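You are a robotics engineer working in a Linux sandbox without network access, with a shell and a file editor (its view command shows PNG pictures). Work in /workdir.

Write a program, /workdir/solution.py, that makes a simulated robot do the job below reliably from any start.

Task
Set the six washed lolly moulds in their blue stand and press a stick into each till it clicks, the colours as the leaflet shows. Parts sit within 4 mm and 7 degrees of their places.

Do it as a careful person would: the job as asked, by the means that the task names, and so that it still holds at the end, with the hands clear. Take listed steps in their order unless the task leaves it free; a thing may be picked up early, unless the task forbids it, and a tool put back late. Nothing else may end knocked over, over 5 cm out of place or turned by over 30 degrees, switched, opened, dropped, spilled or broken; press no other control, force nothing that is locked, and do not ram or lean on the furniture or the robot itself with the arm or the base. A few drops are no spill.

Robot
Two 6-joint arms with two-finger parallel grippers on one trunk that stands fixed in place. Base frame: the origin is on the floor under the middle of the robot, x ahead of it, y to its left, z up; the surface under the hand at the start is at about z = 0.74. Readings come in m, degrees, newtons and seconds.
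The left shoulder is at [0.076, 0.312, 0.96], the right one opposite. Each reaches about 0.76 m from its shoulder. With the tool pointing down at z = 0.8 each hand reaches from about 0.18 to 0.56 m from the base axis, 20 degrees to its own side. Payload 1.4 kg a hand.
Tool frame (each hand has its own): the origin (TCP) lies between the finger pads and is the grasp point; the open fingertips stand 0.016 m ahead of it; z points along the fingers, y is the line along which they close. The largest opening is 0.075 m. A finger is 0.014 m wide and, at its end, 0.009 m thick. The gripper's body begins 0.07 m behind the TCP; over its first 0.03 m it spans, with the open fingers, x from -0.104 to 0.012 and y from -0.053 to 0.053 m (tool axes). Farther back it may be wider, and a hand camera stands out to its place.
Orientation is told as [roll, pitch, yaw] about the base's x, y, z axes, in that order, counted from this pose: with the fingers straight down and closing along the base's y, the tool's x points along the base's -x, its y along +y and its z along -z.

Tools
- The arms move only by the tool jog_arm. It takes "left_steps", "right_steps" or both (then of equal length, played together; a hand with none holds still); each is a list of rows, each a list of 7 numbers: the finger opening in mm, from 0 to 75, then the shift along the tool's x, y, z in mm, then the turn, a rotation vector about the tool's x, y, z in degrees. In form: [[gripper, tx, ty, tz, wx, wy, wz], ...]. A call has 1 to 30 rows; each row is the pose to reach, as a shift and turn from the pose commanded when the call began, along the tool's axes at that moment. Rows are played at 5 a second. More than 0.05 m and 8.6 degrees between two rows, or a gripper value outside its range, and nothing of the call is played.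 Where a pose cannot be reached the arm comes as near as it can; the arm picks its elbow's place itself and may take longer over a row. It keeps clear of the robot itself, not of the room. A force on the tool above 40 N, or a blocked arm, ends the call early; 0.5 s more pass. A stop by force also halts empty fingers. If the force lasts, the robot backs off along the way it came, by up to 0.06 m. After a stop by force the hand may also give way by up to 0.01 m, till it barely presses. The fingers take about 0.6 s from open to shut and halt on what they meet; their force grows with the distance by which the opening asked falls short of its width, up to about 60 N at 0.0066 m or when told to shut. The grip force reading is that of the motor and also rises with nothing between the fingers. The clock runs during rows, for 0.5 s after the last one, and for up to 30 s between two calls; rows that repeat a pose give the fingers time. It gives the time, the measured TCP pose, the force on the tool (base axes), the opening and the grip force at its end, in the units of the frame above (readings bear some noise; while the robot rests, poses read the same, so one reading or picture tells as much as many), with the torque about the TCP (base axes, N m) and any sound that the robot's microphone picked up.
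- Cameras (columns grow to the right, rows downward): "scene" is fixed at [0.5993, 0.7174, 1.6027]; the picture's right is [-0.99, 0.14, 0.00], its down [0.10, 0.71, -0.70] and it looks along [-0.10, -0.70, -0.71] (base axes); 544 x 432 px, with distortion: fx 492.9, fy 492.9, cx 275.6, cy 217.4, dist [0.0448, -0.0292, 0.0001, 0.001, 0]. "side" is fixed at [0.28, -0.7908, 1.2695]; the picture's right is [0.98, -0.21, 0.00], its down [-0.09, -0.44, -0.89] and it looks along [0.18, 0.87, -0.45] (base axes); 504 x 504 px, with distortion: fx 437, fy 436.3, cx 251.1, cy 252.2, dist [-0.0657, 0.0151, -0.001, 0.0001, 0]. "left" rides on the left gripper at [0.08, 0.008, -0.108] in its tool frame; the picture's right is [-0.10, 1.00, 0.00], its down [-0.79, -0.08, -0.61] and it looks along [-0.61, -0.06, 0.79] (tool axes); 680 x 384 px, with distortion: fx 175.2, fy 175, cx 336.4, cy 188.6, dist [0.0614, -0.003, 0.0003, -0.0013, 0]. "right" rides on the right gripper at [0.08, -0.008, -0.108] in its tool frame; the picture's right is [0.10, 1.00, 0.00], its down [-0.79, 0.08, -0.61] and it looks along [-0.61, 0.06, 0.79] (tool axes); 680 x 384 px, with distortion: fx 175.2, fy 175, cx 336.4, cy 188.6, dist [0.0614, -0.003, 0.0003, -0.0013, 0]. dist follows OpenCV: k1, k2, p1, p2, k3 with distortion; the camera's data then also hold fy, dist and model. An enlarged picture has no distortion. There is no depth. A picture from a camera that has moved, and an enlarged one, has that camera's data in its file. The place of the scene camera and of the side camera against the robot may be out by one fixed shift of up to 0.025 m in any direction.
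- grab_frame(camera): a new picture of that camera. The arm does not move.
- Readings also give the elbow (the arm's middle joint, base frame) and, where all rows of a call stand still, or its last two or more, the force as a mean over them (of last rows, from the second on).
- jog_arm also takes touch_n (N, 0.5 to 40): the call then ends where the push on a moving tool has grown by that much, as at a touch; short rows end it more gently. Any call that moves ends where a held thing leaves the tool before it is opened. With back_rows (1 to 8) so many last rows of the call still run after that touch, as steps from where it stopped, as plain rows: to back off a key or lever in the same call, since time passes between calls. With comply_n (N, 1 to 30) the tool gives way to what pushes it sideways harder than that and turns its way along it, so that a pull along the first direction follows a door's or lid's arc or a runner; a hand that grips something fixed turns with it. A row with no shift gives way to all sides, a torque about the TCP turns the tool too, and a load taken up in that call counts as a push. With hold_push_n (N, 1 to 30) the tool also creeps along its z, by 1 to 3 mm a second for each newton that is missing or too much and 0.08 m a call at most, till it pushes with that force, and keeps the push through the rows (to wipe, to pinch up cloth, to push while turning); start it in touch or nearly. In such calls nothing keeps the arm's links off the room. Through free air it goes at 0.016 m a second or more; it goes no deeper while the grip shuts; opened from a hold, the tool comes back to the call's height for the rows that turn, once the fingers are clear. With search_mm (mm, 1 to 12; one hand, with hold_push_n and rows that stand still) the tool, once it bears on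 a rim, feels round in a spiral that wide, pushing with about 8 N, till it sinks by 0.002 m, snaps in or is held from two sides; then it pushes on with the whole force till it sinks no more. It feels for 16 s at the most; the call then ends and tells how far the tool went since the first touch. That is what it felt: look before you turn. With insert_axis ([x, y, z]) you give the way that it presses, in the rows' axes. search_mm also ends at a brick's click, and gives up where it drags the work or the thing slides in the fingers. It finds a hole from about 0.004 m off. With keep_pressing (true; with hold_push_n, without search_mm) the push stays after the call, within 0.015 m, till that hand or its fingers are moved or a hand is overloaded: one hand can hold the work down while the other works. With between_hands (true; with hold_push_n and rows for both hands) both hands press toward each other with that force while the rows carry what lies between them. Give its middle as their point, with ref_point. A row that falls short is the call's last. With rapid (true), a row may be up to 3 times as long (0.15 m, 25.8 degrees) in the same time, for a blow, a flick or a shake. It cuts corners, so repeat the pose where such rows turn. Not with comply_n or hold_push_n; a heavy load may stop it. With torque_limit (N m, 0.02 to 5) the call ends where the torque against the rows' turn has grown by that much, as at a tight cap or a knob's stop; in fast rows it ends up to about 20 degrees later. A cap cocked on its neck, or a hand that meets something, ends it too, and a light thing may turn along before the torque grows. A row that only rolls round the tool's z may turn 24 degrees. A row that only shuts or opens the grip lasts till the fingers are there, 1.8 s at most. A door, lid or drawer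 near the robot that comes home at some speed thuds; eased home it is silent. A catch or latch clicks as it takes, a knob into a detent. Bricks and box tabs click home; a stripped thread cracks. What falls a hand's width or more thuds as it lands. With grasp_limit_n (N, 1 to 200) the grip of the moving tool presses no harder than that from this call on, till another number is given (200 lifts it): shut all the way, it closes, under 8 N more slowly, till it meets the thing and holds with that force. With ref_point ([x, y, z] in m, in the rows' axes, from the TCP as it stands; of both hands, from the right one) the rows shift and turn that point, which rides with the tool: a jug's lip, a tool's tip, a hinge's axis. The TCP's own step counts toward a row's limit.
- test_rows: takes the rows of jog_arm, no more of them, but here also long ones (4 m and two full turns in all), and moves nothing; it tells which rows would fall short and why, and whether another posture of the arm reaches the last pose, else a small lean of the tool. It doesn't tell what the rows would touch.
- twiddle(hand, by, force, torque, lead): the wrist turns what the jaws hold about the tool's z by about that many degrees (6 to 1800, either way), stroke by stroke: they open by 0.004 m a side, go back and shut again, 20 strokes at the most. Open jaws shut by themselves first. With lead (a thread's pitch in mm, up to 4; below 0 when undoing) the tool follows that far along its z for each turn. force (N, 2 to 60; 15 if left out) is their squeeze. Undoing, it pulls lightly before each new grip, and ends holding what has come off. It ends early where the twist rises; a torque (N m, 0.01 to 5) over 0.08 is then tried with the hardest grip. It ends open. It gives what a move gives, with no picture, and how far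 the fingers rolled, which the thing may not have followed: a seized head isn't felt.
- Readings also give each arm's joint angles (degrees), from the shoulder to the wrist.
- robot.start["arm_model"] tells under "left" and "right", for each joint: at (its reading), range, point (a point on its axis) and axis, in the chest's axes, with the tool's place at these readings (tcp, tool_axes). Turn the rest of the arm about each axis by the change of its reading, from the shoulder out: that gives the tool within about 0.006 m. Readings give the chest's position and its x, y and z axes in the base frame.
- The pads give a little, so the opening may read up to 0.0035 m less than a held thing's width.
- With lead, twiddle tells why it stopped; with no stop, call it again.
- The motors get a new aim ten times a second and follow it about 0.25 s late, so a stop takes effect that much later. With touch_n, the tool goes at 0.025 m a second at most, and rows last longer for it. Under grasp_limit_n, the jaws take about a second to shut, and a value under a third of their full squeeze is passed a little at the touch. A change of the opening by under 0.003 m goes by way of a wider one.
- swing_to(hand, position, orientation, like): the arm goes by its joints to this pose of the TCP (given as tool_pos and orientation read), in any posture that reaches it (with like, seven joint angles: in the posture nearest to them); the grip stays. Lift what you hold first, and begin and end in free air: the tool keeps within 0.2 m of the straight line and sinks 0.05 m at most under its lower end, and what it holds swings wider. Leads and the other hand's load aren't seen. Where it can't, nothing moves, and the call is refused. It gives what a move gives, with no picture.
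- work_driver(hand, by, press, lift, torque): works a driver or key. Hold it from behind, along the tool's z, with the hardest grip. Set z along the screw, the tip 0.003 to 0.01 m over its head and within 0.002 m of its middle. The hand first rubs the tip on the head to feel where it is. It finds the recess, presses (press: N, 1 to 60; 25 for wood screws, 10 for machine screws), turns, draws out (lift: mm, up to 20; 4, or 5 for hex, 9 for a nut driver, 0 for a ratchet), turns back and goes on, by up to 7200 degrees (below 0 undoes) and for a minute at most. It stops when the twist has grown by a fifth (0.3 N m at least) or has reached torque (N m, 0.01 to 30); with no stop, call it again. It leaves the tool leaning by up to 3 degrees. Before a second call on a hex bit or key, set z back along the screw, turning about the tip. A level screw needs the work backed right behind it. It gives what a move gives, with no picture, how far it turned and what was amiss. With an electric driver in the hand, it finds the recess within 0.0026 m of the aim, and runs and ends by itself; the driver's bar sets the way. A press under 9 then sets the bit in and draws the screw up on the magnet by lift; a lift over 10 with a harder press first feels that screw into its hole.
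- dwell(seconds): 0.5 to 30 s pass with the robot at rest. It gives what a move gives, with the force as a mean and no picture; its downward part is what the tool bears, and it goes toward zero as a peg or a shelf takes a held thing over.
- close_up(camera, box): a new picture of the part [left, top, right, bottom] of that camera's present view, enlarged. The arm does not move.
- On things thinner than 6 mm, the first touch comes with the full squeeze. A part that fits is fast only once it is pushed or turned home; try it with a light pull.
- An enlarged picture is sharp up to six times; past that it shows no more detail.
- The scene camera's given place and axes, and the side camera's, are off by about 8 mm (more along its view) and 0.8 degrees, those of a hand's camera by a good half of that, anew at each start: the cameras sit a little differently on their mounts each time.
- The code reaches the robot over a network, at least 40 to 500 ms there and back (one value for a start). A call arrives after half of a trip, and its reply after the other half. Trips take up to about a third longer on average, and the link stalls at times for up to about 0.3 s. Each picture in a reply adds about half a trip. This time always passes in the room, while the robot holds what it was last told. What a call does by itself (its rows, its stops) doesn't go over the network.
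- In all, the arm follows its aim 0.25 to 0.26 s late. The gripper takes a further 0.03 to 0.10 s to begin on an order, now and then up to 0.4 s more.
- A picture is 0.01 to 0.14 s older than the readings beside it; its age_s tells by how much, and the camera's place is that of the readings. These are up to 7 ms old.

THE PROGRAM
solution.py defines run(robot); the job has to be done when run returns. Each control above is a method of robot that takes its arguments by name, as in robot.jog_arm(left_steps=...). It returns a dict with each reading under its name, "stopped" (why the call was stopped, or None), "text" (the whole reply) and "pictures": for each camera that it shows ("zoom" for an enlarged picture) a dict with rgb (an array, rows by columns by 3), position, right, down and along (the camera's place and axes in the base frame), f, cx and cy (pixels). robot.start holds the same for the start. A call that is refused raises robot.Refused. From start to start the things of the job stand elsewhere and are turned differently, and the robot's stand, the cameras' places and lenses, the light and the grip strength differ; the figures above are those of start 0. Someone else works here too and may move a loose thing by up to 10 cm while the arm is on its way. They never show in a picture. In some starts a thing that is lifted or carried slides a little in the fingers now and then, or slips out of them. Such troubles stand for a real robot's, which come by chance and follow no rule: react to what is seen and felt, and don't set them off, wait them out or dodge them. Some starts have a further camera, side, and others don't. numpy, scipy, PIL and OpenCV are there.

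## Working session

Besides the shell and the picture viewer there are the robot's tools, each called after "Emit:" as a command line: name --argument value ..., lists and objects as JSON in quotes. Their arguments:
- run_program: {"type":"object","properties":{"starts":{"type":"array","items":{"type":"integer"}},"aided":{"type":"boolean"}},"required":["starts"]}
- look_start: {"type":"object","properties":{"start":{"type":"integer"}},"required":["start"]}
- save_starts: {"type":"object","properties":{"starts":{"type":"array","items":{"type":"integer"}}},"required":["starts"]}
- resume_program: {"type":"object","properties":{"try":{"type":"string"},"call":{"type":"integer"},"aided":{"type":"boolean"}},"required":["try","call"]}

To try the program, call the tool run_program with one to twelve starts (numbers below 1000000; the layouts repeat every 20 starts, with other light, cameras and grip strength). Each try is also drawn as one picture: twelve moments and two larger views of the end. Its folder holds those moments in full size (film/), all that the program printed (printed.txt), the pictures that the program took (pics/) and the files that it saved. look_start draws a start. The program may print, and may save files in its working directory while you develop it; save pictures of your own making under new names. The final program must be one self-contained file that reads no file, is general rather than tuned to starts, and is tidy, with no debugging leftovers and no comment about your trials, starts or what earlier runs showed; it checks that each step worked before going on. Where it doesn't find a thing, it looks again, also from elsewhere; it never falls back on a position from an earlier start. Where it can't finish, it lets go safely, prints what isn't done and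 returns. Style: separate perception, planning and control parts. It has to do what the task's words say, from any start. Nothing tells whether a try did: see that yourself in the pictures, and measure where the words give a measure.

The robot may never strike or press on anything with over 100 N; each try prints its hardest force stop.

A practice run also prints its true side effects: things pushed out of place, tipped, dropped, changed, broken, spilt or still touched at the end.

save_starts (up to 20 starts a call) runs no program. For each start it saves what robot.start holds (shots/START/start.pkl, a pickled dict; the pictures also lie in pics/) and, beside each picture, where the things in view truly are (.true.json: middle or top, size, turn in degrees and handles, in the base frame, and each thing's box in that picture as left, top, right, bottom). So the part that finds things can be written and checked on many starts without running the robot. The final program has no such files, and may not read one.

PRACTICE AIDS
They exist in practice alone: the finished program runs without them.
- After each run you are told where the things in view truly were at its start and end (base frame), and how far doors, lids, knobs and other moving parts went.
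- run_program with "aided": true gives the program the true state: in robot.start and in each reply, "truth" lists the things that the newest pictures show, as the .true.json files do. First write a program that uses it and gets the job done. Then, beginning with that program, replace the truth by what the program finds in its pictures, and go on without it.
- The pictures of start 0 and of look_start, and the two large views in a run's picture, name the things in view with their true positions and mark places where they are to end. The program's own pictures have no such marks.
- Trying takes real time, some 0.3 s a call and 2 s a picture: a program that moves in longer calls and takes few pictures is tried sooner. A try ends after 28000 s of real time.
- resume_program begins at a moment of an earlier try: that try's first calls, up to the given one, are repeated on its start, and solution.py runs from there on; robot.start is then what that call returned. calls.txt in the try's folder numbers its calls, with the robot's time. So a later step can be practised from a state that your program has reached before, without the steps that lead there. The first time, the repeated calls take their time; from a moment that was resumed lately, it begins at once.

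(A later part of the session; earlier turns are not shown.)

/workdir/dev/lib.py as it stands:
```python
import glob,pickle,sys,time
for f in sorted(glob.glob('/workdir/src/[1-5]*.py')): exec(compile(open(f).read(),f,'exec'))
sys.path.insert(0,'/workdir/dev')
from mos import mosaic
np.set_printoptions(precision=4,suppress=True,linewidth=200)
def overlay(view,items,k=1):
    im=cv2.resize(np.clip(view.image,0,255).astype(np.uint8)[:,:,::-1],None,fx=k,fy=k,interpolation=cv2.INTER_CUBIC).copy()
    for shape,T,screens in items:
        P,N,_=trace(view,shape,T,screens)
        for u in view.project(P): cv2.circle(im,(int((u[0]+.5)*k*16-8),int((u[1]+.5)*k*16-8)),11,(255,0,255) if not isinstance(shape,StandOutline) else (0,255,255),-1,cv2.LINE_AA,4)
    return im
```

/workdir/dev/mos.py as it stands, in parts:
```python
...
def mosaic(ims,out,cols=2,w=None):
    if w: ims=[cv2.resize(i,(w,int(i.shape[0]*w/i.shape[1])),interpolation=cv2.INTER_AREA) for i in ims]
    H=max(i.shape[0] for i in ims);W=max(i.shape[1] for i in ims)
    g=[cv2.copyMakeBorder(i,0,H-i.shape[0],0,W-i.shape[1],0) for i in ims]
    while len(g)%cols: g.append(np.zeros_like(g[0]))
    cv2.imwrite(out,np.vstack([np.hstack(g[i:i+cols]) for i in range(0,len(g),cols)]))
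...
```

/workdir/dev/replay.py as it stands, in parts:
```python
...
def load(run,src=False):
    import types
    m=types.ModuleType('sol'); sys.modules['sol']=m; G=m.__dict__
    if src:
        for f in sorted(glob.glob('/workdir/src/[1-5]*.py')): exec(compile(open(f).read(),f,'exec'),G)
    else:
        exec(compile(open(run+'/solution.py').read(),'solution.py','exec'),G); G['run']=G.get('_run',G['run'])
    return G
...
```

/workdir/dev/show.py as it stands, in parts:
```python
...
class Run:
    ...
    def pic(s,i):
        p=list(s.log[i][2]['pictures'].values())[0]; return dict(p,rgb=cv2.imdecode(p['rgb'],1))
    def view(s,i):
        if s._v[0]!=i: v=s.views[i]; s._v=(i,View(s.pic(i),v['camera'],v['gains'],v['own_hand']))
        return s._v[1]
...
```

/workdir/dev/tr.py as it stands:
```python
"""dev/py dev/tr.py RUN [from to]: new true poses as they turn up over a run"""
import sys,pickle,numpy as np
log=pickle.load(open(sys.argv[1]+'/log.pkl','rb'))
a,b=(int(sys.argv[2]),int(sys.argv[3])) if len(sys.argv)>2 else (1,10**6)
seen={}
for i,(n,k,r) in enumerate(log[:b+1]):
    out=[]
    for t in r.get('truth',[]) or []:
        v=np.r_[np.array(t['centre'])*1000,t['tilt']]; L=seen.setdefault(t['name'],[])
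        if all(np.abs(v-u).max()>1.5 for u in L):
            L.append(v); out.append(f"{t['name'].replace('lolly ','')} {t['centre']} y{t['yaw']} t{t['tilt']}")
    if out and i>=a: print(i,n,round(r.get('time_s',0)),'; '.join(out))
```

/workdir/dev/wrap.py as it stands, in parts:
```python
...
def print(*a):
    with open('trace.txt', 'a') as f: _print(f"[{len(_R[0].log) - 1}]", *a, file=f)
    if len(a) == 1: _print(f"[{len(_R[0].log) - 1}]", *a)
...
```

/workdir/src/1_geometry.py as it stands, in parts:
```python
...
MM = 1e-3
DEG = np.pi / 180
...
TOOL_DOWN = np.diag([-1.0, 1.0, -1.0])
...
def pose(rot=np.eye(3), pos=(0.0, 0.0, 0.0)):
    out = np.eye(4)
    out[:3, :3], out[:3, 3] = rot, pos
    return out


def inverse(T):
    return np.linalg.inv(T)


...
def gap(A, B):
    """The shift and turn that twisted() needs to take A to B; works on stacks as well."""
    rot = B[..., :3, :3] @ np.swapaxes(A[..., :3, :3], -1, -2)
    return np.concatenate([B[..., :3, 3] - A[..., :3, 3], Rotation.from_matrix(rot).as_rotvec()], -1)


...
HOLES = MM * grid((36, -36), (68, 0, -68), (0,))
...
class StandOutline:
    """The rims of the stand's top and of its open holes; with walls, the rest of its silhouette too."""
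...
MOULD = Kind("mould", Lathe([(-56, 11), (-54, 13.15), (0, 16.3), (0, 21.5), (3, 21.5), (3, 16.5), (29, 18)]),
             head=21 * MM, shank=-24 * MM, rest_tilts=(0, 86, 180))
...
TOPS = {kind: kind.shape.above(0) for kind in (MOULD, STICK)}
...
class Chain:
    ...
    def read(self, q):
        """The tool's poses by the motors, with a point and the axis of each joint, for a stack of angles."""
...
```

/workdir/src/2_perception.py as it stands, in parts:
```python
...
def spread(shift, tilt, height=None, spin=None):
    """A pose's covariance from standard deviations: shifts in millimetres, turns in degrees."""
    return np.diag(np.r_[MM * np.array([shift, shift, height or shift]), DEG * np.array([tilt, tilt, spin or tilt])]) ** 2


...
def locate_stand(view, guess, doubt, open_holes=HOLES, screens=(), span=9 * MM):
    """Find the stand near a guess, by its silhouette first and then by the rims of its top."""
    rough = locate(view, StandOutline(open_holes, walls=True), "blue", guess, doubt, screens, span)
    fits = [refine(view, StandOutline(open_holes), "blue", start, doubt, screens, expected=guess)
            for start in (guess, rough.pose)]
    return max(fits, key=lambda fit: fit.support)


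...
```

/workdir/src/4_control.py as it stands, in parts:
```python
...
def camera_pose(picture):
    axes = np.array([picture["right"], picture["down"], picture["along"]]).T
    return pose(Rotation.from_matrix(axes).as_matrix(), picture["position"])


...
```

```bash
cd /workdir && awk -F'[][]' '$2>=311 && $2<=440 || $2>=500' runs/011_start1/trace.txt | cut -c1-170 | grep -v "check .* [01].[09]" | head -120; dev/py dev/tr.py runs/011_start1 300 600 | cut -c1-200
```

```text
[311] reply right the held thing left the tool (test) None 0.0001 [5.1 3.4 1.9] [ 0.517 -0.042  0.993] []
[311] TEST DROP yellow stick by right at [ 0.517 -0.042  0.993] row 7/11
[311] back middle stick: the right arm was stopped: the held thing left the tool (test)
[319] found yellow stick [ 0.429 -0.141  0.77 ] [ 0.915 -0.121 -0.384] False
[322] pick yellow stick left [ 0.294 -0.532 -0.794  0.399 -0.143  0.788]
[326] sight yellow stick 0.96 0.42 [ 0.5 -2.9  2.2 -0.4  0.1 -0.9]
[329] grip 0.0045 0.0055 [0.  1.3 1. ] [ 0.2 -1.7  0.8 -0.4 -0.2 -0.2]
[335] back middle stick: the hands cannot pass the yellow stick
[344] found white mould [0.544 0.054 0.839] [-0.082  0.039  0.996] False
[346] check white mould 0.68 0.74 [-0.8 -1.4  2.9  0.6 -0.1  0. ]
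[346] check white mould 0.31 0.6 [-13.3  -1.8  -2.8   0.8  -0.4   0.1]
[355] check white mould 0.62 0.73 [-0.3 -3.   2.   0.1  0.5 -0. ]
[361] back middle stick: no loose yellow stick was found
[364] check white mould 0.29 0.6 [-7.8 11.2 -4.1 -1.6 -0.3 -0.1]
[366] check white mould 0.3 0.61 [-2.4 -1.6 -2.4  3.1  0.8  0.2]
[368] check white mould 0.35 0.64 [-15.3   5.7  -5.2   0.6   1.    0. ]
[371] check white mould 0.76 0.79 [-1.3  2.   2.8 -1.6 -0.1 -0. ]
[376] found yellow stick [0.485 0.143 0.769] [-0.866  0.277 -0.417] False
[378] check white mould 0.29 0.62 [-0.3  0.5  2.1  0.2  0.3  0. ]
[378] pick yellow stick left [ 0.107 -0.386 -0.916  0.514  0.125  0.788]
[380] sight yellow stick 0.91 1.0 [0.6 2.2 3.8 0.8 2.6 0.2]
[384] grip 0.0042 0.0055 [1.7 0.1 1.3] [ 1.2  0.5 -0.7 -0.3 -0.1 -0.1]
[385] meet [ 0.321 -0.931 -0.174  0.502  0.067  0.969] [ 0.525  0.849 -0.061  0.458  0.035  0.969]
[386] reply left the held thing left the tool (test) None 0.0 [ 2.6 -1.2 -0.4] [0.556 0.073 0.926] []
[386] TEST DROP yellow stick by left at [0.556 0.073 0.926] row 9/17
[386] back middle stick: the left arm was stopped: the held thing left the tool (test)
[390] check white mould 0.45 0.66 [-0.9  1.1  3.5 -0.   0.6 -0. ]
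[390] found yellow stick [0.444 0.153 0.769] [0.195 0.862 0.467] False
[392] pick yellow stick left [ 0.12  -0.605 -0.787  0.453  0.163  0.786]
[394] sight yellow stick 0.36 1.0 [-1.2  1.9  2.2  0.9  0.8 -1.9]
[396] back middle stick: the yellow stick is not where it was expected
[399] found yellow stick [0.443 0.154 0.773] [-0.432 -0.776  0.46 ] False
[401] pick yellow stick left [ 0.862 -0.149 -0.485  0.436  0.13   0.785]
[403] sight yellow stick 0.21 1.0 [  5.8  -0.3 -13.9   4.3  -1.    2.6]
[405] back middle stick: the yellow stick is not where it was expected
[408] found yellow stick [0.444 0.156 0.769] [-0.136 -0.899 -0.417] False
[410] pick yellow stick left [ 0.327  0.008 -0.945  0.452  0.173  0.787]
[412] sight yellow stick 0.69 1.0 [-1.8 -1.8  5.8  1.  -0.3  0.4]
[418] grip 0.0045 0.0055 [ 2.  -0.4 -0.3] [-0.1 -0.7  0.1  0.  -0.1 -0.1]
[419] meet [ 0.154 -0.973 -0.174  0.441  0.008  0.971] [ 0.542  0.831 -0.124  0.398 -0.024  0.968]
[423] sight yellow stick 0.99 0.81 [ 1.2  0.2 -1.5 -0.2  0.7 -2.6]
[426] grip 0.0141 0.0135 [-1.8 -0.9  0.4] [ 0.3  0.5 -0.8 -0.   0.1 -0.3]
[431] held yellow stick 0.94 0.71 [-2.4  0.1 -1.8 -0.1  0.2  0. ]
[431] mould 0.9 0.95 [-0.7 -0.8  0.5  0.2 -0.   0. ]
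[437] press 0 [ 0.9  0.1  3.8 -0.1  0.   0.1] [3.2 2.4 2. ]
[438] reply right None snap 0.0141 [5.7 2.9 5.3] [ 0.524 -0.021  0.875] []
[438] press 2 [ 1.9  1.2  0.7  0.5 -0.8  0. ] [5.7 2.9 5.3]
[500] home green stick 1.0 1.0 [ 1.1  0.8  2.1  0.6 -0.2  0. ]
[503] check white mould 0.7 0.75 [-0.9  0.8  3.1 -0.4  0.6  0. ]
[503] check white mould 0.59 0.72 [-0.7  2.6  2.3 -0.2  0.4 -0. ]
[503] check white mould 0.38 0.58 [ -4.1  -5.9 -10.6   0.4  -0.4   0. ]
[507] check white mould 0.55 0.57 [1.6 0.7 3.  0.2 0.4 0. ]
[507] check white mould 0.24 0.6 [ 3.3  3.4 -1.7  2.3 -1.1  0.2]
[507] pick white mould left [ 0.315 -0.381 -0.869  0.544  0.045  0.865]
[509] sight white mould 0.27 0.62 [-13.9  -3.7  -3.3   1.    3.3  -0.1]
[511] back left mould: the white mould is not where it was expected
[514] found seated white mould 0 [-0.6 -0.7 -0.2 -0.  -0.2 -0. ]
[517] pick red stick right [ 0.536 -0.347 -0.77   0.4   -0.319  0.835]
[519] sight red stick 1.0 1.0 [ 0.   1.1  1.5 -0.6 -0.7  0. ]
[522] grip 0.0124 0.0135 [ 2.3  0.7 -0.6] [-0.2 -0.9 -0.7 -0.2  0.1 -0. ]
[525] held red stick 0.96 0.69 [ 1.2  0.8 -0.4 -0.3  0.2  0. ]
[525] mould 0.93 0.97 [-2.1 -0.9  0.8  0.4 -0.3  0. ]
[529] press 0 [ 1.1 -0.7  2.4  0.3  0.   0. ] [-0.1  1.   2. ]
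[530] reply right None snap 0.0124 [-1.2 -1.5  3.6] [0.521 0.043 0.872] []
[530] press 2 [ 2.3  1.  -0.1  0.4 -0.2  0.2] [-1.2 -1.5  3.6]
[533] home red stick 1.0 1.0 [-0.4  1.4  2.6  0.4 -0.2 -0. ]
[536] check white mould 0.8 0.73 [-0.1  0.1  2.1 -0.6  0.2  0. ]
[536] check white mould 0.58 0.7 [-0.5  1.4  2.5 -0.4  0.4 -0. ]
[536] check white mould 0.63 0.71 [ 1.   0.7  2.4 -0.5  0.5  0. ]
[537] All six moulds stand with their sticks clicked in.
310 jog_arm 570 stick [0.404, -0.21, 0.868] y-90.0 t1
311 jog_arm 574 stick [0.419, -0.14, 0.775] y99.0 t113
329 jog_arm 624 stick [0.42, -0.143, 0.776] y98.0 t112
330 jog_arm 625 stick [0.419, -0.142, 0.806] y98.0 t112
331 jog_arm 635 stick [0.464, 0.135, 0.877] y-123.0 t165
332 jog_arm 636 stick [0.46, 0.148, 0.873] y-116.0 t163
333 jog_arm 639 stick [0.459, 0.149, 0.802] y-116.0 t163
334 jog_arm 640 stick [0.491, 0.14, 0.775] y-110.0 t113
384 jog_arm 835 stick [0.493, 0.142, 0.775] y-112.0 t112
385 jog_arm 836 stick [0.492, 0.142, 0.805] y-112.0 t112
386 jog_arm 843 stick [0.444, 0.162, 0.775] y-142.0 t113
419 jog_arm 921 stick [0.445, 0.162, 0.81] y-143.0 t112
420 jog_arm 927 stick [0.425, 0.003, 0.967] y118.0 t93
430 jog_arm 952 stick [0.517, -0.01, 0.901] y1.0 t1
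432 jog_arm 954 stick [0.521, -0.009, 0.904] y1.0 t1
433 jog_arm 956 stick [0.516, -0.012, 0.847] y1.0 t1
434 jog_arm 957 stick [0.52, -0.01, 0.852] y1.0 t1
435 jog_arm 958 stick [0.519, -0.011, 0.849] y1.0 t1
437 jog_arm 960 stick [0.52, -0.01, 0.841] y1.0 t1
438 jog_arm 961 stick [0.521, -0.009, 0.838] y1.0 t0
452 jog_arm 980 stick [0.485, -0.21, 0.869] y-90.0 t1
453 jog_arm 983 stick [0.451, -0.078, 0.908] y-35.0 t1
455 jog_arm 985 stick [0.447, -0.079, 0.902] y-35.0 t1
456 jog_arm 988 stick [0.448, -0.076, 0.853] y-35.0 t0
457 jog_arm 988 stick [0.447, -0.077, 0.851] y-35.0 t0
458 jog_arm 989 mould [0.448, -0.076, 0.803] y124.0 t0; stick [0.448, -0.076, 0.838] y-35.0 t0
469 jog_arm 1007 stick [0.564, -0.31, 0.865] y-90.0 t1
470 jog_arm 1011 stick [0.447, -0.006, 0.911] y-73.0 t1
472 jog_arm 1012 stick [0.448, -0.01, 0.904] y-73.0 t0
473 jog_arm 1015 stick [0.447, -0.011, 0.852] y-73.0 t1
474 jog_arm 1016 stick [0.448, -0.01, 0.839] y-73.0 t0
487 jog_arm 1034 stick [0.566, -0.209, 0.867] y-91.0 t1
488 jog_arm 1037 stick [0.45, 0.061, 0.911] y-58.0 t1
490 jog_arm 1039 stick [0.448, 0.056, 0.9] y-58.0 t1
492 jog_arm 1040 stick [0.451, 0.059, 0.906] y-58.0 t0
493 jog_arm 1043 stick [0.449, 0.057, 0.853] y-58.0 t0
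494 jog_arm 1044 stick [0.451, 0.059, 0.853] y-58.0 t0
495 jog_arm 1045 stick [0.452, 0.058, 0.851] y-59.0 t0
496 jog_arm 1046 stick [0.45, 0.057, 0.839] y-59.0 t1
523 jog_arm 1094 stick [0.406, -0.309, 0.868] y-90.0 t0
524 jog_arm 1098 stick [0.52, 0.06, 0.907] y-18.0 t1
526 jog_arm 1100 stick [0.518, 0.057, 0.901] y-18.0 t1
527 jog_arm 1102 stick [0.518, 0.057, 0.856] y-18.0 t0
528 jog_arm 1103 stick [0.519, 0.057, 0.852] y-18.0 t0
529 jog_arm 1104 stick [0.518, 0.057, 0.84] y-18.0 t0
530 jog_arm 1105 stick [0.52, 0.059, 0.838] y-18.0 t0
```

```bash
cd /workdir && awk -F'[][]' '$2<=150 && $2>35' runs/011_start19/trace.txt | cut -c1-170 | grep -v "check white mould [01].[09]" | head -120; dev/py dev/tr.py runs/011_start19 1 160 | cut -c1-200;  dev/py dev/show.py runs/011_start19 150 152 166 190 287 298
```

```text
[37] leaflet 0.05 0.1 ('red', 'yellow', 'purple', 'green', 'pink', 'orange')
[39] found white mould [0.426 0.254 0.77 ] [ 1.     0.029 -0.005] False
[39] found white mould [0.426 0.179 0.769] [ 1.     0.025 -0.009] False
[39] found white mould [0.598 0.254 0.769] [0.999 0.028 0.022] False
[39] found white mould [0.598 0.178 0.768] [0.999 0.036 0.024] False
[42] found red stick [ 0.406 -0.312  0.809] [-0.002  0.003  1.   ] True
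[42] found orange stick [ 0.488 -0.211  0.806] [0.002 0.001 1.   ] True
[42] found green stick [ 0.571 -0.211  0.803] [0.005 0.003 1.   ] True
[42] found purple stick [ 0.486 -0.313  0.808] [0.001 0.002 1.   ] True
[42] found pink stick [ 0.569 -0.313  0.806] [-0.002  0.006  1.   ] True
[47] found white mould [0.596 0.326 0.772] [ 1.     0.031 -0.006] False
[50] check green stick 1.0 1.0 [-1.5 -1.2  1.9  0.2 -0.1 -0. ]
[53] found white mould [0.426 0.326 0.772] [ 1.     0.03  -0.002] False
[56] found yellow stick [ 0.408 -0.211  0.807] [-0.003 -0.     1.   ] True
[59] pick white mould left [ 0.333  0.009 -0.943  0.395  0.166  0.774]
[61] sight white mould 0.99 1.0 [-0.2 -1.8  2.6  0.  -1.2  0.1]
[66] grip 0.0289 0.0298 [ 2.1 -0.1  1.2] [ 0.2 -0.1 -0.6 -0.  -0.  -0. ]
[67] meet [ 0.144 -0.895 -0.423  0.412  0.013  0.911] [-0.076  0.935 -0.346  0.418 -0.026  0.943]
[70] sight white mould 0.94 0.87 [-0.3  0.9 -1.8  1.8  0.5  0.1]
[74] grip 0.0331 0.0351 [-5.1 -0.1  0.5] [ 0.5  0.1 -0.7  0.1  0.2 -0.1]
[78] reply right the held thing left the tool (test) None 0.0004 [5.7 1.9 0.7] [ 0.518 -0.081  0.934] []
[78] TEST DROP white mould by right at [ 0.518 -0.081  0.934] row 12/14
[78] back right mould: the right arm was stopped: the held thing left the tool (test)
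[86] found white mould [0.726 0.037 0.767] [-0.995  0.065  0.071] False
[88] pick white mould left [ 0.366  0.008 -0.931  0.565  0.172  0.773]
[90] sight white mould 0.99 1.0 [-0.2  1.3  2.5 -0.   1.   0.5]
[94] grip 0.0294 0.0298 [ 5.4 -1.1  2.4] [ 1.9 -0.6  0.3 -0.1 -0.2 -0. ]
[95] meet [ 0.144 -0.895 -0.423  0.412  0.012  0.913] [-0.077  0.936 -0.344  0.418 -0.026  0.943]
[98] sight white mould 0.97 0.9 [-0.5  0.7 -2.5  1.8  0.5  0.2]
[102] grip 0.034 0.0351 [-3.8 -1.8  1. ] [ 0.1  0.3 -1.   0.2  0.3 -0.1]
[107] held white mould 0.83 0.69 [ 1.3  0.2 -1.5 -0.   0.1  0. ]
[107] stand 0.79 0.85 [-0.8 -0.2 -0.8 -0.  -0.2  0.2]
[111] down [ 0.4  0.4  1.8 -0.1  0.1  0. ] [-1.2 -1.2  2.1]
[114] home white mould 0.94 1.0 [ 0.4 -1.7  0.7  0.5 -0.4  0. ]
[118] check white mould 0.37 1.0 [-10.6  -2.8  -5.2   0.2   1.9   1.1]
[122] found white mould [0.585 0.314 0.803] [-0.575 -0.002  0.818] False
[124] pick white mould left [ 0.35   0.006 -0.937  0.394  0.242  0.772]
[126] sight white mould 1.0 1.0 [-1.1 -1.8  3.9  0.  -0.2 -0.1]
[130] grip 0.0289 0.0298 [-1.1  0.4  0.6] [ 0.9  1.4 -0.5  0.3 -0.2  0.2]
[131] meet [ 0.144 -0.895 -0.423  0.414  0.012  0.912] [-0.072  0.937 -0.343  0.418 -0.026  0.943]
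[132] reply left stopped in row 1 (left hand): the held thing left the tool; the commanded pose is now the measured one None 0.0 [ 0.4 -0.1  1.2] [0.392 0.241 0.81 ] []
[132] back middle mould: the left arm was stopped: stopped in row 1 (left hand): the held thing left the tool; the commanded pose is now the measured one
[136] found white mould [0.41  0.252 0.768] [ 0.998 -0.036 -0.048] False
[138] pick white mould left [ 0.289 -0.009 -0.957  0.377  0.243  0.774]
[140] sight white mould 0.99 1.0 [-1.4 -1.8  3.7 -0.  -1.3 -0.1]
[144] grip 0.0362 0.0298 [ 1.6 -1.   1.6] [ 0.8 -0.2 -1.2 -0.1 -0.2  0.1]
[147] back middle mould: the fingers did not close on the white mould
[150] pick white mould left [ 0.606 -0.022 -0.795  0.374  0.241  0.775]
2 jog_arm 7 ice leaflet [0.83, 0.078, 0.873] y-87.0 t0
67 jog_arm 155 mould [0.411, 0.175, 0.804] y-90.0 t90
68 jog_arm 162 mould [0.414, 0.014, 0.914] y-169.0 t47
75 jog_arm 177 mould [0.413, 0.012, 0.912] y-168.0 t47
78 jog_arm 189 mould [0.522, -0.165, 0.793] y-136.0 t180
95 jog_arm 258 mould [0.581, 0.176, 0.801] y-90.0 t90
103 jog_arm 280 mould [0.417, 0.014, 0.913] y-174.0 t47
106 jog_arm 290 mould [0.524, -0.077, 0.901] y128.0 t0
108 jog_arm 293 mould [0.519, -0.078, 0.895] y128.0 t1
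109 jog_arm 297 mould [0.52, -0.078, 0.82] y128.0 t0
110 jog_arm 298 mould [0.52, -0.078, 0.816] y128.0 t0
111 jog_arm 300 mould [0.52, -0.078, 0.804] y129.0 t0
131 jog_arm 403 mould [0.394, 0.249, 0.773] y-93.0 t88
132 jog_arm 406 mould [0.395, 0.249, 0.771] y-94.0 t93
158 jog_arm 460 mould [0.582, 0.323, 0.771] y-91.0 t90; mould [0.582, 0.248, 0.771] y-91.0 t90; mould [0.413, 0.323, 0.771] y-91.0 t90
```

View /workdir/view/a.png

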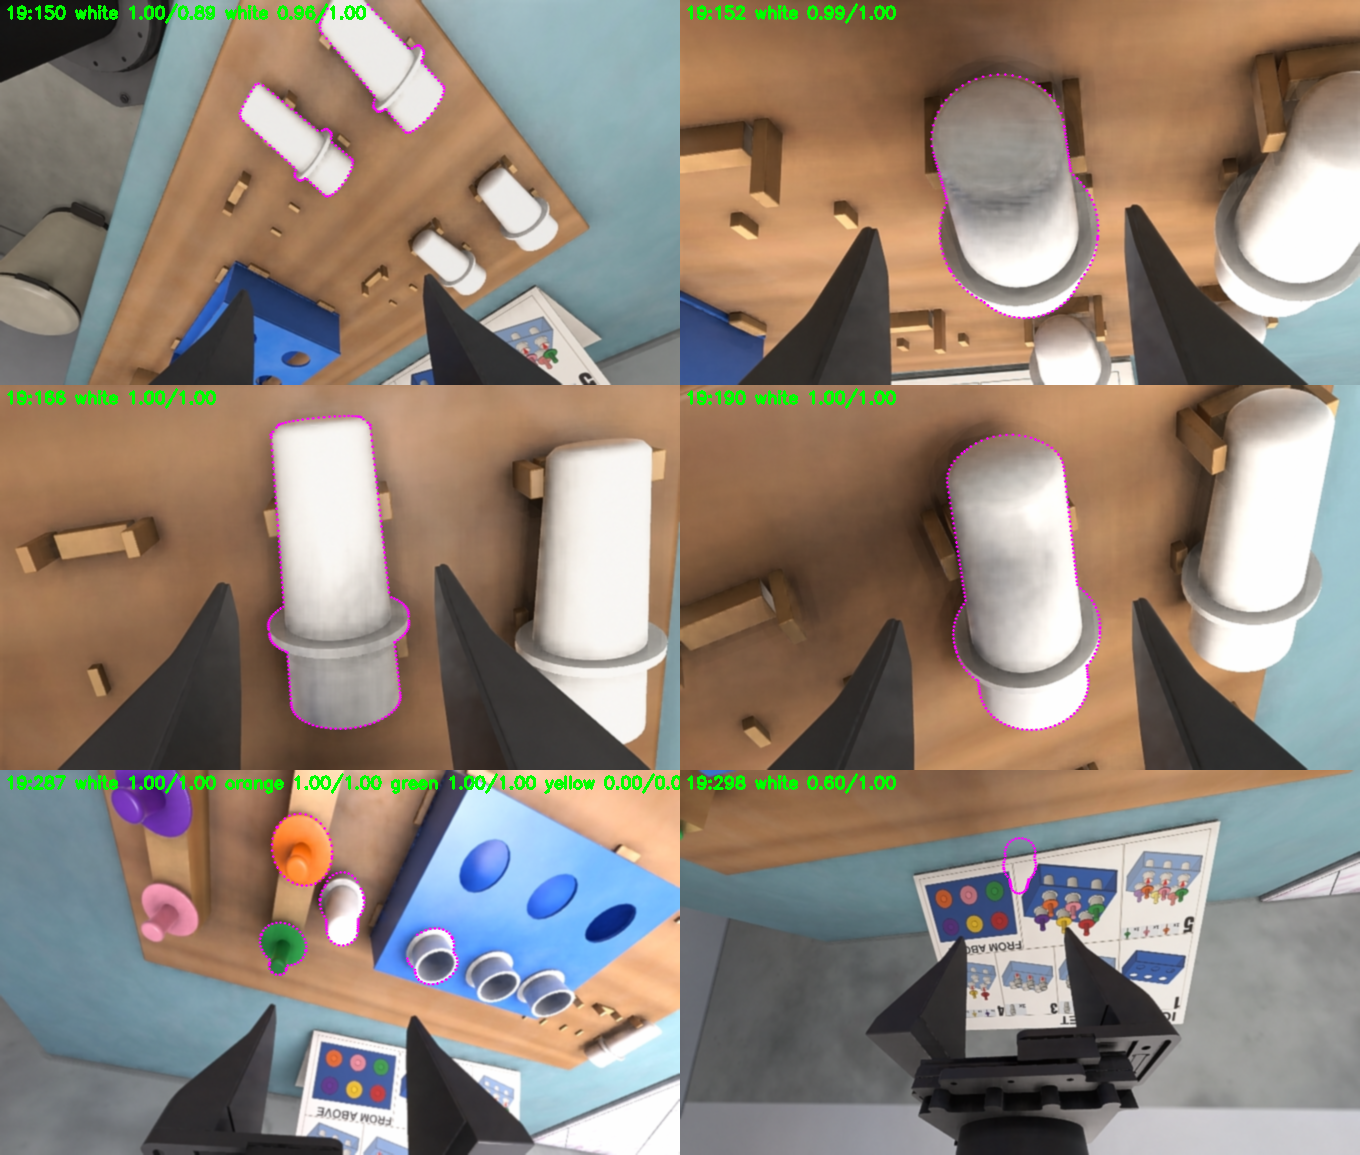

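```bash
cd /workdir && cat > /tmp/a.py <<'E'
import pickle
log=pickle.load(open('runs/011_start19/log.pkl','rb'))
for i in range(128,134):
    n,k,r=log[i]; print(i,n,r.get('time_s'),len(k.get('left_steps',[])),r.get('left_gripper_width'),r.get('left_grip_force'),r.get('left_tool_pos'),r.get('stopped'),r.get('heard'),[ (t['centre'],t['tilt']) for t in r.get('truth',[]) if t['name'].endswith('mould') and abs(t['centre'][1]-.25)<.02 and t['centre'][0]<.5])
E
dev/py /tmp/a.py; grep "^\[11[5-9]\]\|^\[12[0-2]\]" runs/011_start19/trace.txt;  grep "^\[33[4-9]\]\|^\[34[0-6]\]" runs/011_start1/trace.txt; dev/py dev/show.py runs/011_start19 39 118 122 runs/011_start1 338 344 346
```

```text
128 jog_arm 398.3 3 0.0481 0.0 [0.4025, 0.2451, 0.7769] None None [([0.413, 0.249, 0.771], 90)]
129 jog_arm 399.5 1 0.0481 0.1 [0.402, 0.2462, 0.7745] None None [([0.413, 0.249, 0.771], 90)]
130 jog_arm 401.4 1 0.0289 51.1 [0.4021, 0.2474, 0.7745] None None [([0.413, 0.249, 0.772], 91)]
131 jog_arm 402.9 3 0.0304 0.1 [0.4009, 0.2473, 0.8092] None None [([0.394, 0.249, 0.773], 88)]
132 jog_arm 405.9 19 0.0 36.7 [0.4012, 0.2473, 0.8095] stopped in row 1 (left hand): the held thing left the tool; the commanded pose is now the measured one None [([0.395, 0.249, 0.771], 93)]
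133 jog_arm 407.1 1 0.0 36.9 [0.4012, 0.2471, 0.8096] None None [([0.395, 0.249, 0.771], 93)]
[118] check white mould 0.37 1.0 [-10.6  -2.8  -5.2   0.2   1.9   1.1]
[122] check white mould 0.98 0.75 [-0.2 -2.5  0.6 -0.   1.2 -0.6]
[122] found white mould [0.585 0.314 0.803] [-0.575 -0.002  0.818] False
[335] back middle stick: the hands cannot pass the yellow stick
[338] check white mould 1.0 1.0 [ 0.7  0.7 -0.3  0.1 -0.   0. ]
[338] check white mould 1.0 1.0 [ 2.5  0.1  0.1  0.   0.  -0. ]
[344] check white mould 0.24 1.0 [ 2.5  1.   2.2 -0.4  0.5 -0. ]
[344] found white mould [0.544 0.054 0.839] [-0.082  0.039  0.996] False
[346] check white mould 1.0 1.0 [-0.4 -1.1  0.2  0.2 -0.  -0. ]
[346] check white mould 0.68 0.74 [-0.8 -1.4  2.9  0.6 -0.1  0. ]
[346] check white mould 0.98 1.0 [-0.5 -1.6  1.3  1.  -0.3  0. ]
[346] check white mould 1.0 1.0 [-0.1 -1.5  1.   0.3  0.   0. ]
[346] check purple stick 0.98 1.0 [-0.7 -1.8  2.4 -0.1 -0.1  0. ]
[346] check white mould 1.0 1.0 [ 1.6 -2.1  0.4 -0.6 -0.1 -0. ]
[346] check white mould 0.31 0.6 [-13.3  -1.8  -2.8   0.8  -0.4   0.1]
```

View /workdir/view/a.png

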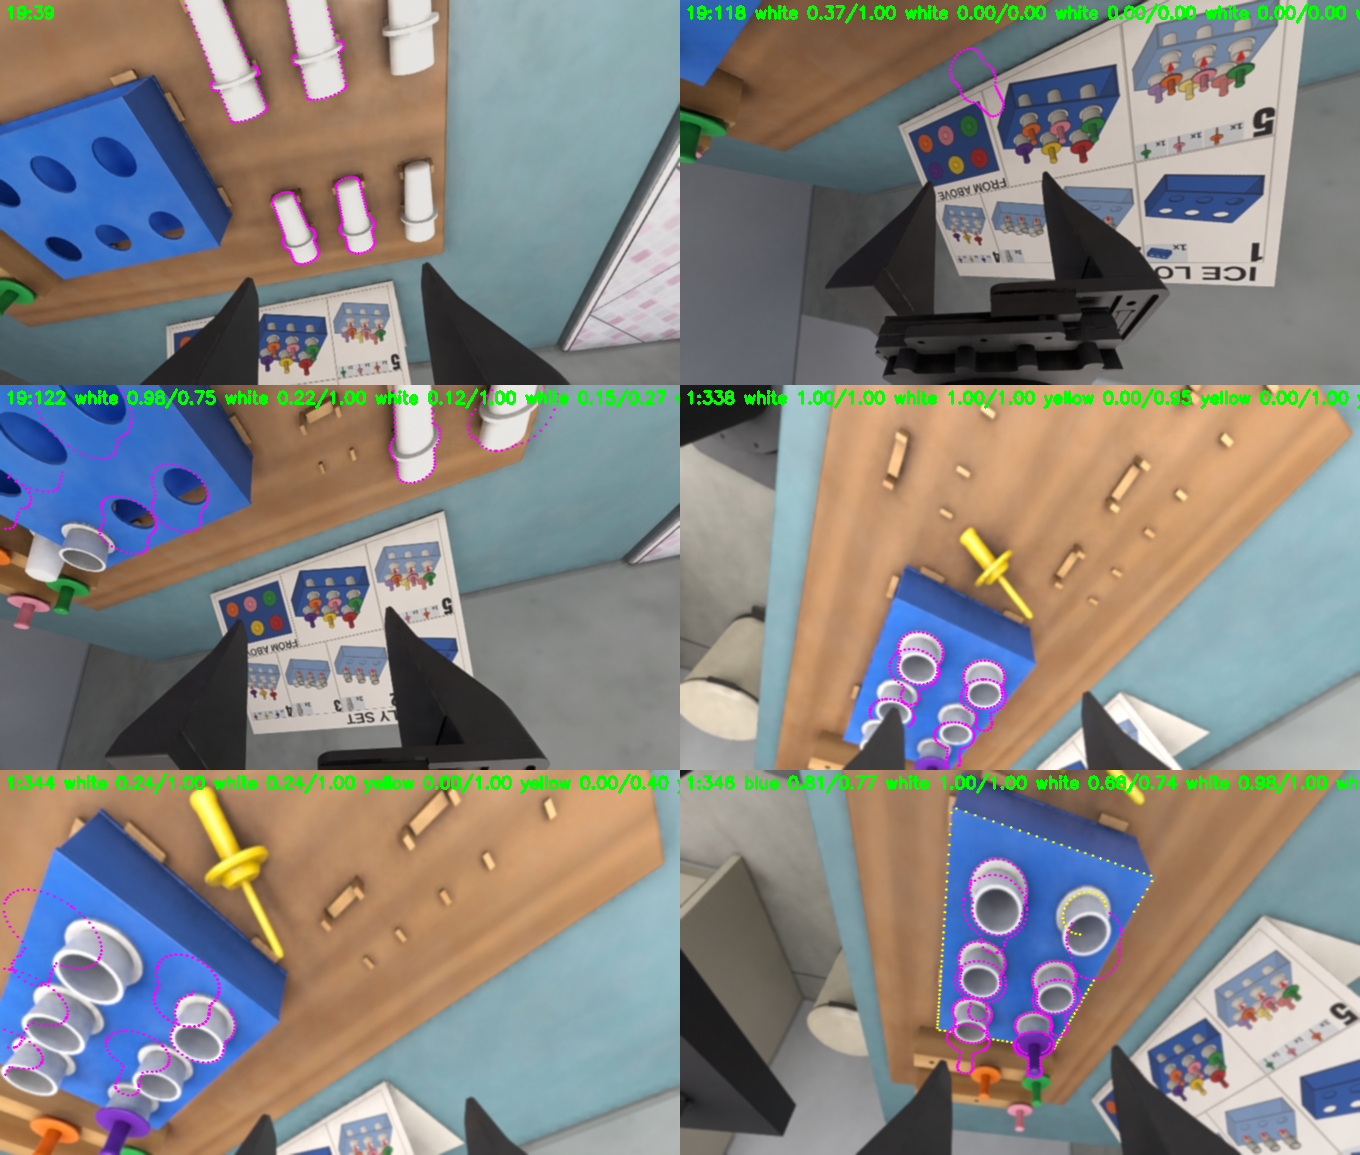

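```bash
cd /workdir && cat > /tmp/a.py <<'E'
import pickle
log=pickle.load(open('runs/011_start1/log.pkl','rb'))
for i in range(335,348):
    n,k,r=log[i]; print(i,n,r.get('time_s'),[(a,len(b)) for a,b in k.items() if a!='camera'],k.get('camera'),r.get('left_joint angles'),r.get('left_tool_pos'),r.get('stopped'),[(p.get('age_s'),p['position']) for c,p in r.get('pictures',{}).items() if c=='zoom'])
print(log[343][2]['text']); print(log[343][1])
E
dev/py /tmp/a.py
```

```text
335 jog_arm 641.2 [('left_steps', 3)] None [21.1, 13.1, 0.0, 122.7, 6.0, 89.8, -0.1] [0.4401, 0.1529, 0.8671] None []
336 jog_arm 643.5 [('left_steps', 8)] None [18.2, 31.2, 0.0, 55.1, 81.4, 82.5, -37.5] [0.4554, 0.1747, 1.0179] None []
337 jog_arm 645.0 [('left_steps', 1)] None [18.1, 31.4, 0.0, 54.8, 81.6, 82.3, -37.7] [0.4558, 0.1752, 1.0178] None []
338 close_up None [('box', 4)] left None None None [(0.018, array([0.4032, 0.2645, 1.1026]))]
339 jog_arm 661.2 [('left_steps', 4)] None [2.4, 28.5, 0.0, 59.8, 80.2, 82.4, -38.9] [0.4639, 0.2883, 1.015] None []
340 close_up None [('box', 4)] left None None None [(0.034, array([0.3913, 0.3608, 1.1011]))]
341 jog_arm 676.1 [('left_steps', 6)] None [25.5, 4.7, 0.0, 90.3, 72.8, 82.1, -38.3] [0.3398, 0.1708, 1.0173] None []
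342 close_up None [('box', 4)] left None None None [(0.034, array([0.2997, 0.2668, 1.1019]))]
343 jog_arm 678.9 [('left_steps', 7)] None [11.1, 49.0, 0.0, 27.8, 78.8, 81.0, -24.5] [0.5558, 0.1944, 1.0114] None []
344 close_up None [('box', 4)] left None None None [(0.044, array([0.4645, 0.2694, 1.0734]))]
345 jog_arm 711.0 [('left_steps', 7)] None [27.4, 37.9, 0.0, 48.1, 75.6, 74.5, -40.2] [0.4665, 0.0703, 1.0049] None []
346 close_up None [('box', 4)] left None None None [(0.046, array([0.4334, 0.182 , 1.0712]))]
347 jog_arm 716.2 [('left_steps', 12)] None [-18.5, 41.2, 0.0, 43.2, 76.4, 74.4, -42.7] [0.5214, 0.4375, 1.0029] None []
time_s: 678.9
left_tool_pos: [0.5558, 0.1944, 1.0114]
left_orientation: [2.6, -25.8, -38.1]
left_ft_force: [-9.6, 1.1, -3.3]
left_moment: [0.03, -0.09, -0.04]
left_gripper_width: 0.0749
left_grip_force: 0.0
left_joint angles: [11.1, 49.0, 0.0, 27.8, 78.8, 81.0, -24.5]
left_elbow: [0.2743, 0.2584, 1.1344]
right_tool_pos: [0.2942, -0.4529, 0.9935]
right_orientation: [-1.9, -18.2, -32.0]
right_ft_force: [-0.8, -0.3, -0.3]
right_moment: [0.0, 0.02, 0.05]
right_gripper_width: 0.0748
right_grip_force: 0.1
right_joint angles: [-32.0, -5.5, 0.0, 106.5, 60.8, 91.9, 0.0]
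right_elbow: [0.0558, -0.296, 1.2218]
left joints allow a turn about the tool's z of: [90.0, -140.0]
chest position: [0.0002, -0.0001, 0.9599]
chest axes: [[1.0, 0.0, 0.0001], [0.0, 1.0, 0.0], [-0.0001, 0.0, 1.0]]
{'left_steps': [[75.0, -13.435, 18.933, -1.373, -0.862, -0.852, -2.574], [75.0, -28.773, 44.066, -1.534, -1.981, -1.97, -5.901], [75.0, -45.011, 77.4, 0.854, -3.441, -3.45, -10.216], [75.0, -57.96, 115.375, 6.904, -5.105, -5.167, -15.091], [75.0, -64.666, 150.848, 15.631, -6.698, -6.841, -19.708], [75.0, -65.975, 178.817, 24.702, -8.011, -8.244, -23.472], [75.0, -64.294, 200.407, 33.156, -9.08, -9.402, -26.507]]}
```

```bash
cd /workdir && cat > /tmp/a.py <<'E'
exec(open('dev/show.py').read().split("if __name__")[0])
R=Run('runs/011_start1'); log=R.log
st=log[0][2]
def rd(r,s='left'): return pose(Rotation.from_euler("xyz", r[f"{s}_orientation"], degrees=True).as_matrix()@TOOL_DOWN, r[f"{s}_tool_pos"])
mount=inverse(rd(st))@camera_pose(st['pictures']['left'])
def dg(A, B): return (gap(A, B) / np.r_[[MM] * 3, [DEG] * 3]).round(1)
stand=[f for f in R.fits if f['i']==346 and f['colour']=='blue'][-1]['guess']
for i in(338,340,342,344,346,348):
    if 'zoom' not in log[i][2].get('pictures',{}): continue
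    cam=camera_pose(log[i][2]['pictures']['zoom']); t=cam@inverse(mount)
    print(i,'moved since reply',dg(rd(log[i-1][2]),t),'model-read',dg(cam,R.views[i]['camera']),log[i-1][2]['left_joint angles'])
    v=R.view(i); f=locate_stand(v,stand,spread(20,4),HOLES[:0],span=30*MM); print('   stand',f.support,f.seen,dg(stand,f.pose))
E
dev/py /tmp/a.py
```

```text
338 moved since reply [ 1.  -0.3  0.2 -0.  -0.1  0. ] model-read [ 8.5 -7.3  1.2  1.   2.7 -0. ] [18.1, 31.4, 0.0, 54.8, 81.6, 82.3, -37.7]
   stand 0.9607843137254902 0.8360655737704918 [ 0.9  3.2  1.8  0.2 -0.6  0.4]
340 moved since reply [ 1.  -0.4  0.4  0.1 -0.   0. ] model-read [10.4 -9.8  1.6  0.2  2.8 -0. ] [2.4, 28.5, 0.0, 59.8, 80.2, 82.4, -38.9]
   stand 0.7848101265822784 0.6475409836065574 [-1.6  5.7  4.5  0.4 -1.6  1. ]
342 moved since reply [ 0.4 -0.3  0.1  0.  -0.1 -0.1] model-read [ 8.5 -3.7  0.9  1.3  2.5 -0. ] [25.5, 4.7, 0.0, 90.3, 72.8, 82.1, -38.3]
   stand 0.9558823529411765 0.5573770491803278 [-0.7  0.7  1.3  0.4  0.  -0.2]
344 moved since reply [ 0.7 -0.3 -0.7  0.   0.2 -0. ] model-read [  8.9 -10.2   0.5   0.4   2.9  -0.1] [11.1, 49.0, 0.0, 27.8, 78.8, 81.0, -24.5]
   stand 0.8653846153846154 0.8524590163934426 [24.  -3.9 21.4 -1.1 -4.3  0.1]
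346 moved since reply [ 0.8 -0.2 -0.   0.  -0.  -0. ] model-read [ 6.5 -6.1 -0.   1.4  2.8 -0.1] [27.4, 37.9, 0.0, 48.1, 75.6, 74.5, -40.2]
   stand 0.8442622950819673 1.0 [ 0.8 -0.8  1.2 -0.3  0.2 -0.2]
348 moved since reply [ 0.7  0.2  0.6 -0.1 -0.   0. ] model-read [ 13.8 -14.1   0.9  -1.    2.8  -0.1] [-18.5, 41.2, 0.0, 43.2, 76.4, 74.4, -42.7]
   stand 0.9076923076923077 0.5327868852459017 [ 0.7  1.6 -2.   0.2 -0.3 -0.1]
```

```bash
cd /workdir && cat > /tmp/a.py <<'E'
exec(open('dev/show.py').read().split("if __name__")[0])
def dg(A, B): return (gap(A, B) / np.r_[[MM] * 3, [DEG] * 3]).round(1)
for run in sorted(glob.glob('runs/01[01]_*')+glob.glob('runs/009_*')):
    R=Run(run); log=R.log
    stand=[f for f in R.fits if f['colour']=='blue'][-1]['guess']
    for i in R.views:
        side=log[i][1]['camera']; j=i
        while 'left_joint angles' not in log[j][2]: j-=1
        q=log[j][2][side+'_joint angles']
        if q[3]<42 and i>36:
            v=R.view(i); f=locate_stand(v,stand,spread(20,4),HOLES[:0],span=30*MM); print(run[5:],i,side,q,'stand %.2f %.2f'%(f.support,f.seen),dg(stand,f.pose) if f.support>.6 and f.seen>.4 else '')
print(log[0][2]['arm_model']['left']['range'])
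E
dev/py /tmp/a.py | head -70
```

```text
009_start10 140 right [38.1, 52.9, 0.0, 41.4, 50.9, 90.2, -0.7] stand 0.79 0.43 [-1.2 -0.5 -0.5 -0.1 -0.1 -0.1]
009_start12 111 right [32.5, 52.0, 0.0, 39.5, 61.4, 90.0, 1.8] stand 0.86 0.61 [-0.8  0.1  0.2  0.1  0.   0.2]
009_start13 137 right [37.2, 54.9, 0.0, 38.2, 52.7, 88.6, -0.9] stand 0.73 0.36 
009_start15 98 right [31.7, 52.3, 0.0, 40.8, 62.0, 91.5, -0.3] stand 0.83 0.61 [ 1.3  1.5  0.2  0.1 -0.1  0.2]
009_start15 271 right [31.8, 52.2, 0.0, 40.7, 61.9, 91.5, 0.3] stand 0.59 0.61 
009_start16 120 right [37.5, 53.7, 0.0, 39.9, 51.3, 87.8, -4.5] stand 0.76 0.38 
009_start17 221 right [41.6, 51.9, 0.0, 40.0, 65.5, 86.7, -7.2] stand 0.57 0.58 
009_start17 339 right [42.2, 51.6, 0.0, 40.9, 64.7, 94.5, 10.8] stand 0.54 0.63 
009_start18 267 right [33.3, 51.1, 0.0, 40.4, 60.7, 91.7, 3.9] stand 0.62 0.64 [ 0.9 -1.3  0.9  0.1 -0.2 -0.1]
009_start7 129 right [39.3, 52.5, 0.0, 41.5, 48.3, 91.5, -3.9] stand 0.77 0.40 [-1.7  0.4 -1.3  0.1 -0.   0. ]
009_start8 233 right [42.6, 51.6, 0.0, 40.7, 65.9, 91.6, 1.6] stand 0.62 0.59 [ 0.1 -1.3  3.3  0.9  1.1  0.8]
010_start2 62 left [18.3, 48.1, 0.0, 31.1, 77.9, 94.3, 1.2] stand 1.00 0.51 [-0.5  1.  -1.6 -0.  -0.2 -0.2]
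011_start1 54 left [15.5, 42.8, 0.0, 40.5, 71.9, 89.8, -0.7] stand 0.99 0.51 [-0.8  1.2  1.8  0.2 -0.4  0.1]
011_start1 146 right [38.1, 55.1, 0.0, 37.3, 53.0, 90.2, -2.8] stand 0.75 0.37 
011_start1 232 left [8.9, 49.9, 0.0, 26.8, 80.6, 104.0, 39.0] stand 0.00 0.00 
011_start1 251 left [1.1, 45.9, 0.0, 34.2, 80.7, 74.5, -42.2] stand 0.90 1.00 [ 2.9  1.8  1.4 -0.1 -0.4  0.1]
011_start1 315 right [26.5, 44.4, 0.0, 37.3, 78.7, 83.1, -23.1] stand 0.81 0.88 [ 0.2 -0.3  0.4  0.3  0.1  0.1]
011_start1 344 left [11.1, 49.0, 0.0, 27.8, 78.8, 81.0, -24.5] stand 0.87 0.85 [24.  -3.9 21.4 -1.1 -4.3  0.1]
011_start1 489 right [44.1, 50.4, 0.0, 41.4, 63.8, 97.4, 11.7] stand 0.59 0.59 
011_start1 514 left [32.4, 42.4, 0.0, 40.2, 74.2, 98.7, 22.4] stand 0.66 0.77 [-0.6 -0.3  0.5  0.1 -0.  -0.1]
011_start19 50 right [17.6, 49.1, 0.0, 29.0, 78.1, 91.4, 2.9] stand 0.97 0.53 [ 0.5 -1.6  0.7 -0.2 -0.2  0. ]
011_start19 118 left [20.5, 58.5, 0.0, 39.2, 38.6, 86.5, 0.3] stand 1.00 0.16 
011_start19 287 right [16.5, 48.7, 0.0, 39.1, 78.8, 90.6, 3.2] stand 0.64 0.95 [ 0.4 -1.9 -0.1  0.  -0.2  0.1]
011_start19 298 left [27.9, 62.3, 0.0, 31.5, 45.6, 104.3, 21.2] stand 0.00 0.01 
011_start19 300 left [12.0, 54.0, 0.0, 36.7, 49.4, 68.5, -22.6] stand 1.00 0.28 
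011_start19 323 right [26.1, 49.8, 0.0, 39.1, 82.6, 111.2, 71.1] stand 0.87 0.40 
011_start19 327 right [17.9, 49.3, 0.0, 28.7, 78.9, 91.2, 3.0] stand 0.87 0.52 [-0.4  0.   1.2 -0.2 -0.2  0.2]
011_start19 329 right [16.9, 50.3, 0.0, 36.6, 79.8, 91.0, 2.9] stand 0.69 0.95 [ 1.4 -2.6  0.4  0.1 -0.2 -0. ]
011_start19 339 left [36.6, 65.6, 0.0, 33.8, 37.7, 122.8, 35.5] stand 0.00 0.00 
011_start3 114 right [32.2, 51.3, 0.0, 40.5, 60.1, 89.5, 7.5] stand 0.86 0.59 [-1.6  0.  -0.9  0.1  0.1  0.2]
011_start3 157 left [5.4, 51.0, 0.0, 39.7, 72.4, 90.0, 1.6] stand 1.00 0.43 [ 2.1  1.3 -1.2  0.1 -0.1 -0.1]
011_start3 219 left [-2.7, 50.7, 0.0, 40.4, 72.0, 90.2, 1.9] stand 1.00 0.24 
011_start4 288 right [29.8, 50.1, 0.0, 40.3, 68.5, 82.6, -22.4] stand 0.61 0.78 [ 1.6 -0.6 -0.8  0.1 -0.2 -0.1]
011_start4 304 right [36.4, 51.7, 0.0, 37.5, 70.3, 100.8, 22.4] stand 0.66 0.74 [-1.4 -0.2 -1.2  0.3  0.1  0.2]
[[-148.0, 173.0], [-88.0, 118.0], [0.0, 0.0], [2.0, 175.0], [-88.0, 88.0], [2.0, 178.0], [-118.0, 118.0]]
```

```bash
cd /workdir && cat > /tmp/a.py <<'E'
exec(open('dev/show.py').read().split("if __name__")[0])
def dg(A, B): return (gap(A, B) / np.r_[[MM] * 3, [DEG] * 3]).round(1)
R=Run('runs/011_start1'); log=R.log
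for i in(338,342,344,346): p=log[i][2]['pictures']['zoom']; print(i,log[i][1],{k:v for k,v in p.items() if k!='rgb'},R.pic(i)['rgb'].shape)
stand=[f for f in R.fits if f['i']==346 and f['colour']=='blue'][-1]['guess']
v=R.view(344); f=locate_stand(v,stand,spread(20,4),HOLES[:0],span=30*MM)
items=[(StandOutline(HOLES[:0],True),f.pose,[])]+[(TOPS[MOULD],f.pose@pose(pos=h),[]) for h in HOLES]
im1=overlay(v,items); im2=overlay(v,[(StandOutline(HOLES[:0],True),stand,[])]+[(TOPS[MOULD],stand@pose(pos=h),[]) for h in HOLES])
mosaic([im1,im2],'view/a.png',2)
print([ (t['name'],t['centre'],t['tilt']) for t in log[344][2].get('truth',[])])
E
dev/py /tmp/a.py | head -70
```

```text
338 {'camera': 'left', 'box': [174, 0, 537, 205]} {'position': array([0.4032, 0.2645, 1.1026]), 'right': array([0.8809, 0.4707, 0.0495]), 'down': array([ 0.2559, -0.5617,  0.7867]), 'along': array([ 0.3981, -0.6804, -0.6153]), 'f': 346.6, 'cx': 306.3, 'cy': 352.4, 'age_s': 0.018} (385, 680, 3)
342 {'camera': 'left', 'box': [159, 0, 516, 202]} {'position': array([0.2997, 0.2668, 1.1019]), 'right': array([0.9382, 0.3425, 0.0492]), 'down': array([ 0.1745, -0.5913,  0.7873]), 'along': array([ 0.2987, -0.7301, -0.6145]), 'f': 351.9, 'cx': 336.9, 'cy': 357.9, 'age_s': 0.034} (385, 680, 3)
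344 {'camera': 'left', 'box': [153, 0, 493, 192]} {'position': array([0.4645, 0.2694, 1.0734]), 'right': array([0.6689, 0.7392, 0.0797]), 'down': array([ 0.2874, -0.3559,  0.8893]), 'along': array([ 0.6856, -0.5718, -0.4505]), 'f': 368.4, 'cx': 363.4, 'cy': 376.1, 'age_s': 0.044} (385, 680, 3)
346 {'camera': 'left', 'box': [131, 0, 533, 227]} {'position': array([0.4334, 0.182 , 1.0712]), 'right': array([0.9656, 0.2557, 0.0482]), 'down': array([ 0.0814, -0.473 ,  0.8773]), 'along': array([ 0.2471, -0.8432, -0.4774]), 'f': 311.5, 'cx': 345.4, 'cy': 316.7, 'age_s': 0.046} (385, 680, 3)
[('lolly mould', [0.45, 0.058, 0.803], 0), ('lolly mould', [0.448, -0.078, 0.803], 0), ('lolly mould', [0.52, -0.01, 0.803], 0), ('lolly mould', [0.448, -0.009, 0.803], 0), ('lolly mould', [0.519, 0.058, 0.803], 0), ('lolly mould', [0.52, -0.079, 0.803], 0), ('lolly stick', [0.405, -0.31, 0.802], 0), ('lolly stick', [0.491, 0.14, 0.775], 113), ('lolly stick', [0.52, -0.079, 0.838], 0), ('lolly stick', [0.565, -0.21, 0.802], 0), ('lolly stick', [0.565, -0.31, 0.802], 0), ('lolly stick', [0.485, -0.21, 0.802], 0), ('mould stand', [0.485, -0.01, 0.783], 0), ('wooden draining board', [0.505, -0.01, 0.771], 0)]
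```

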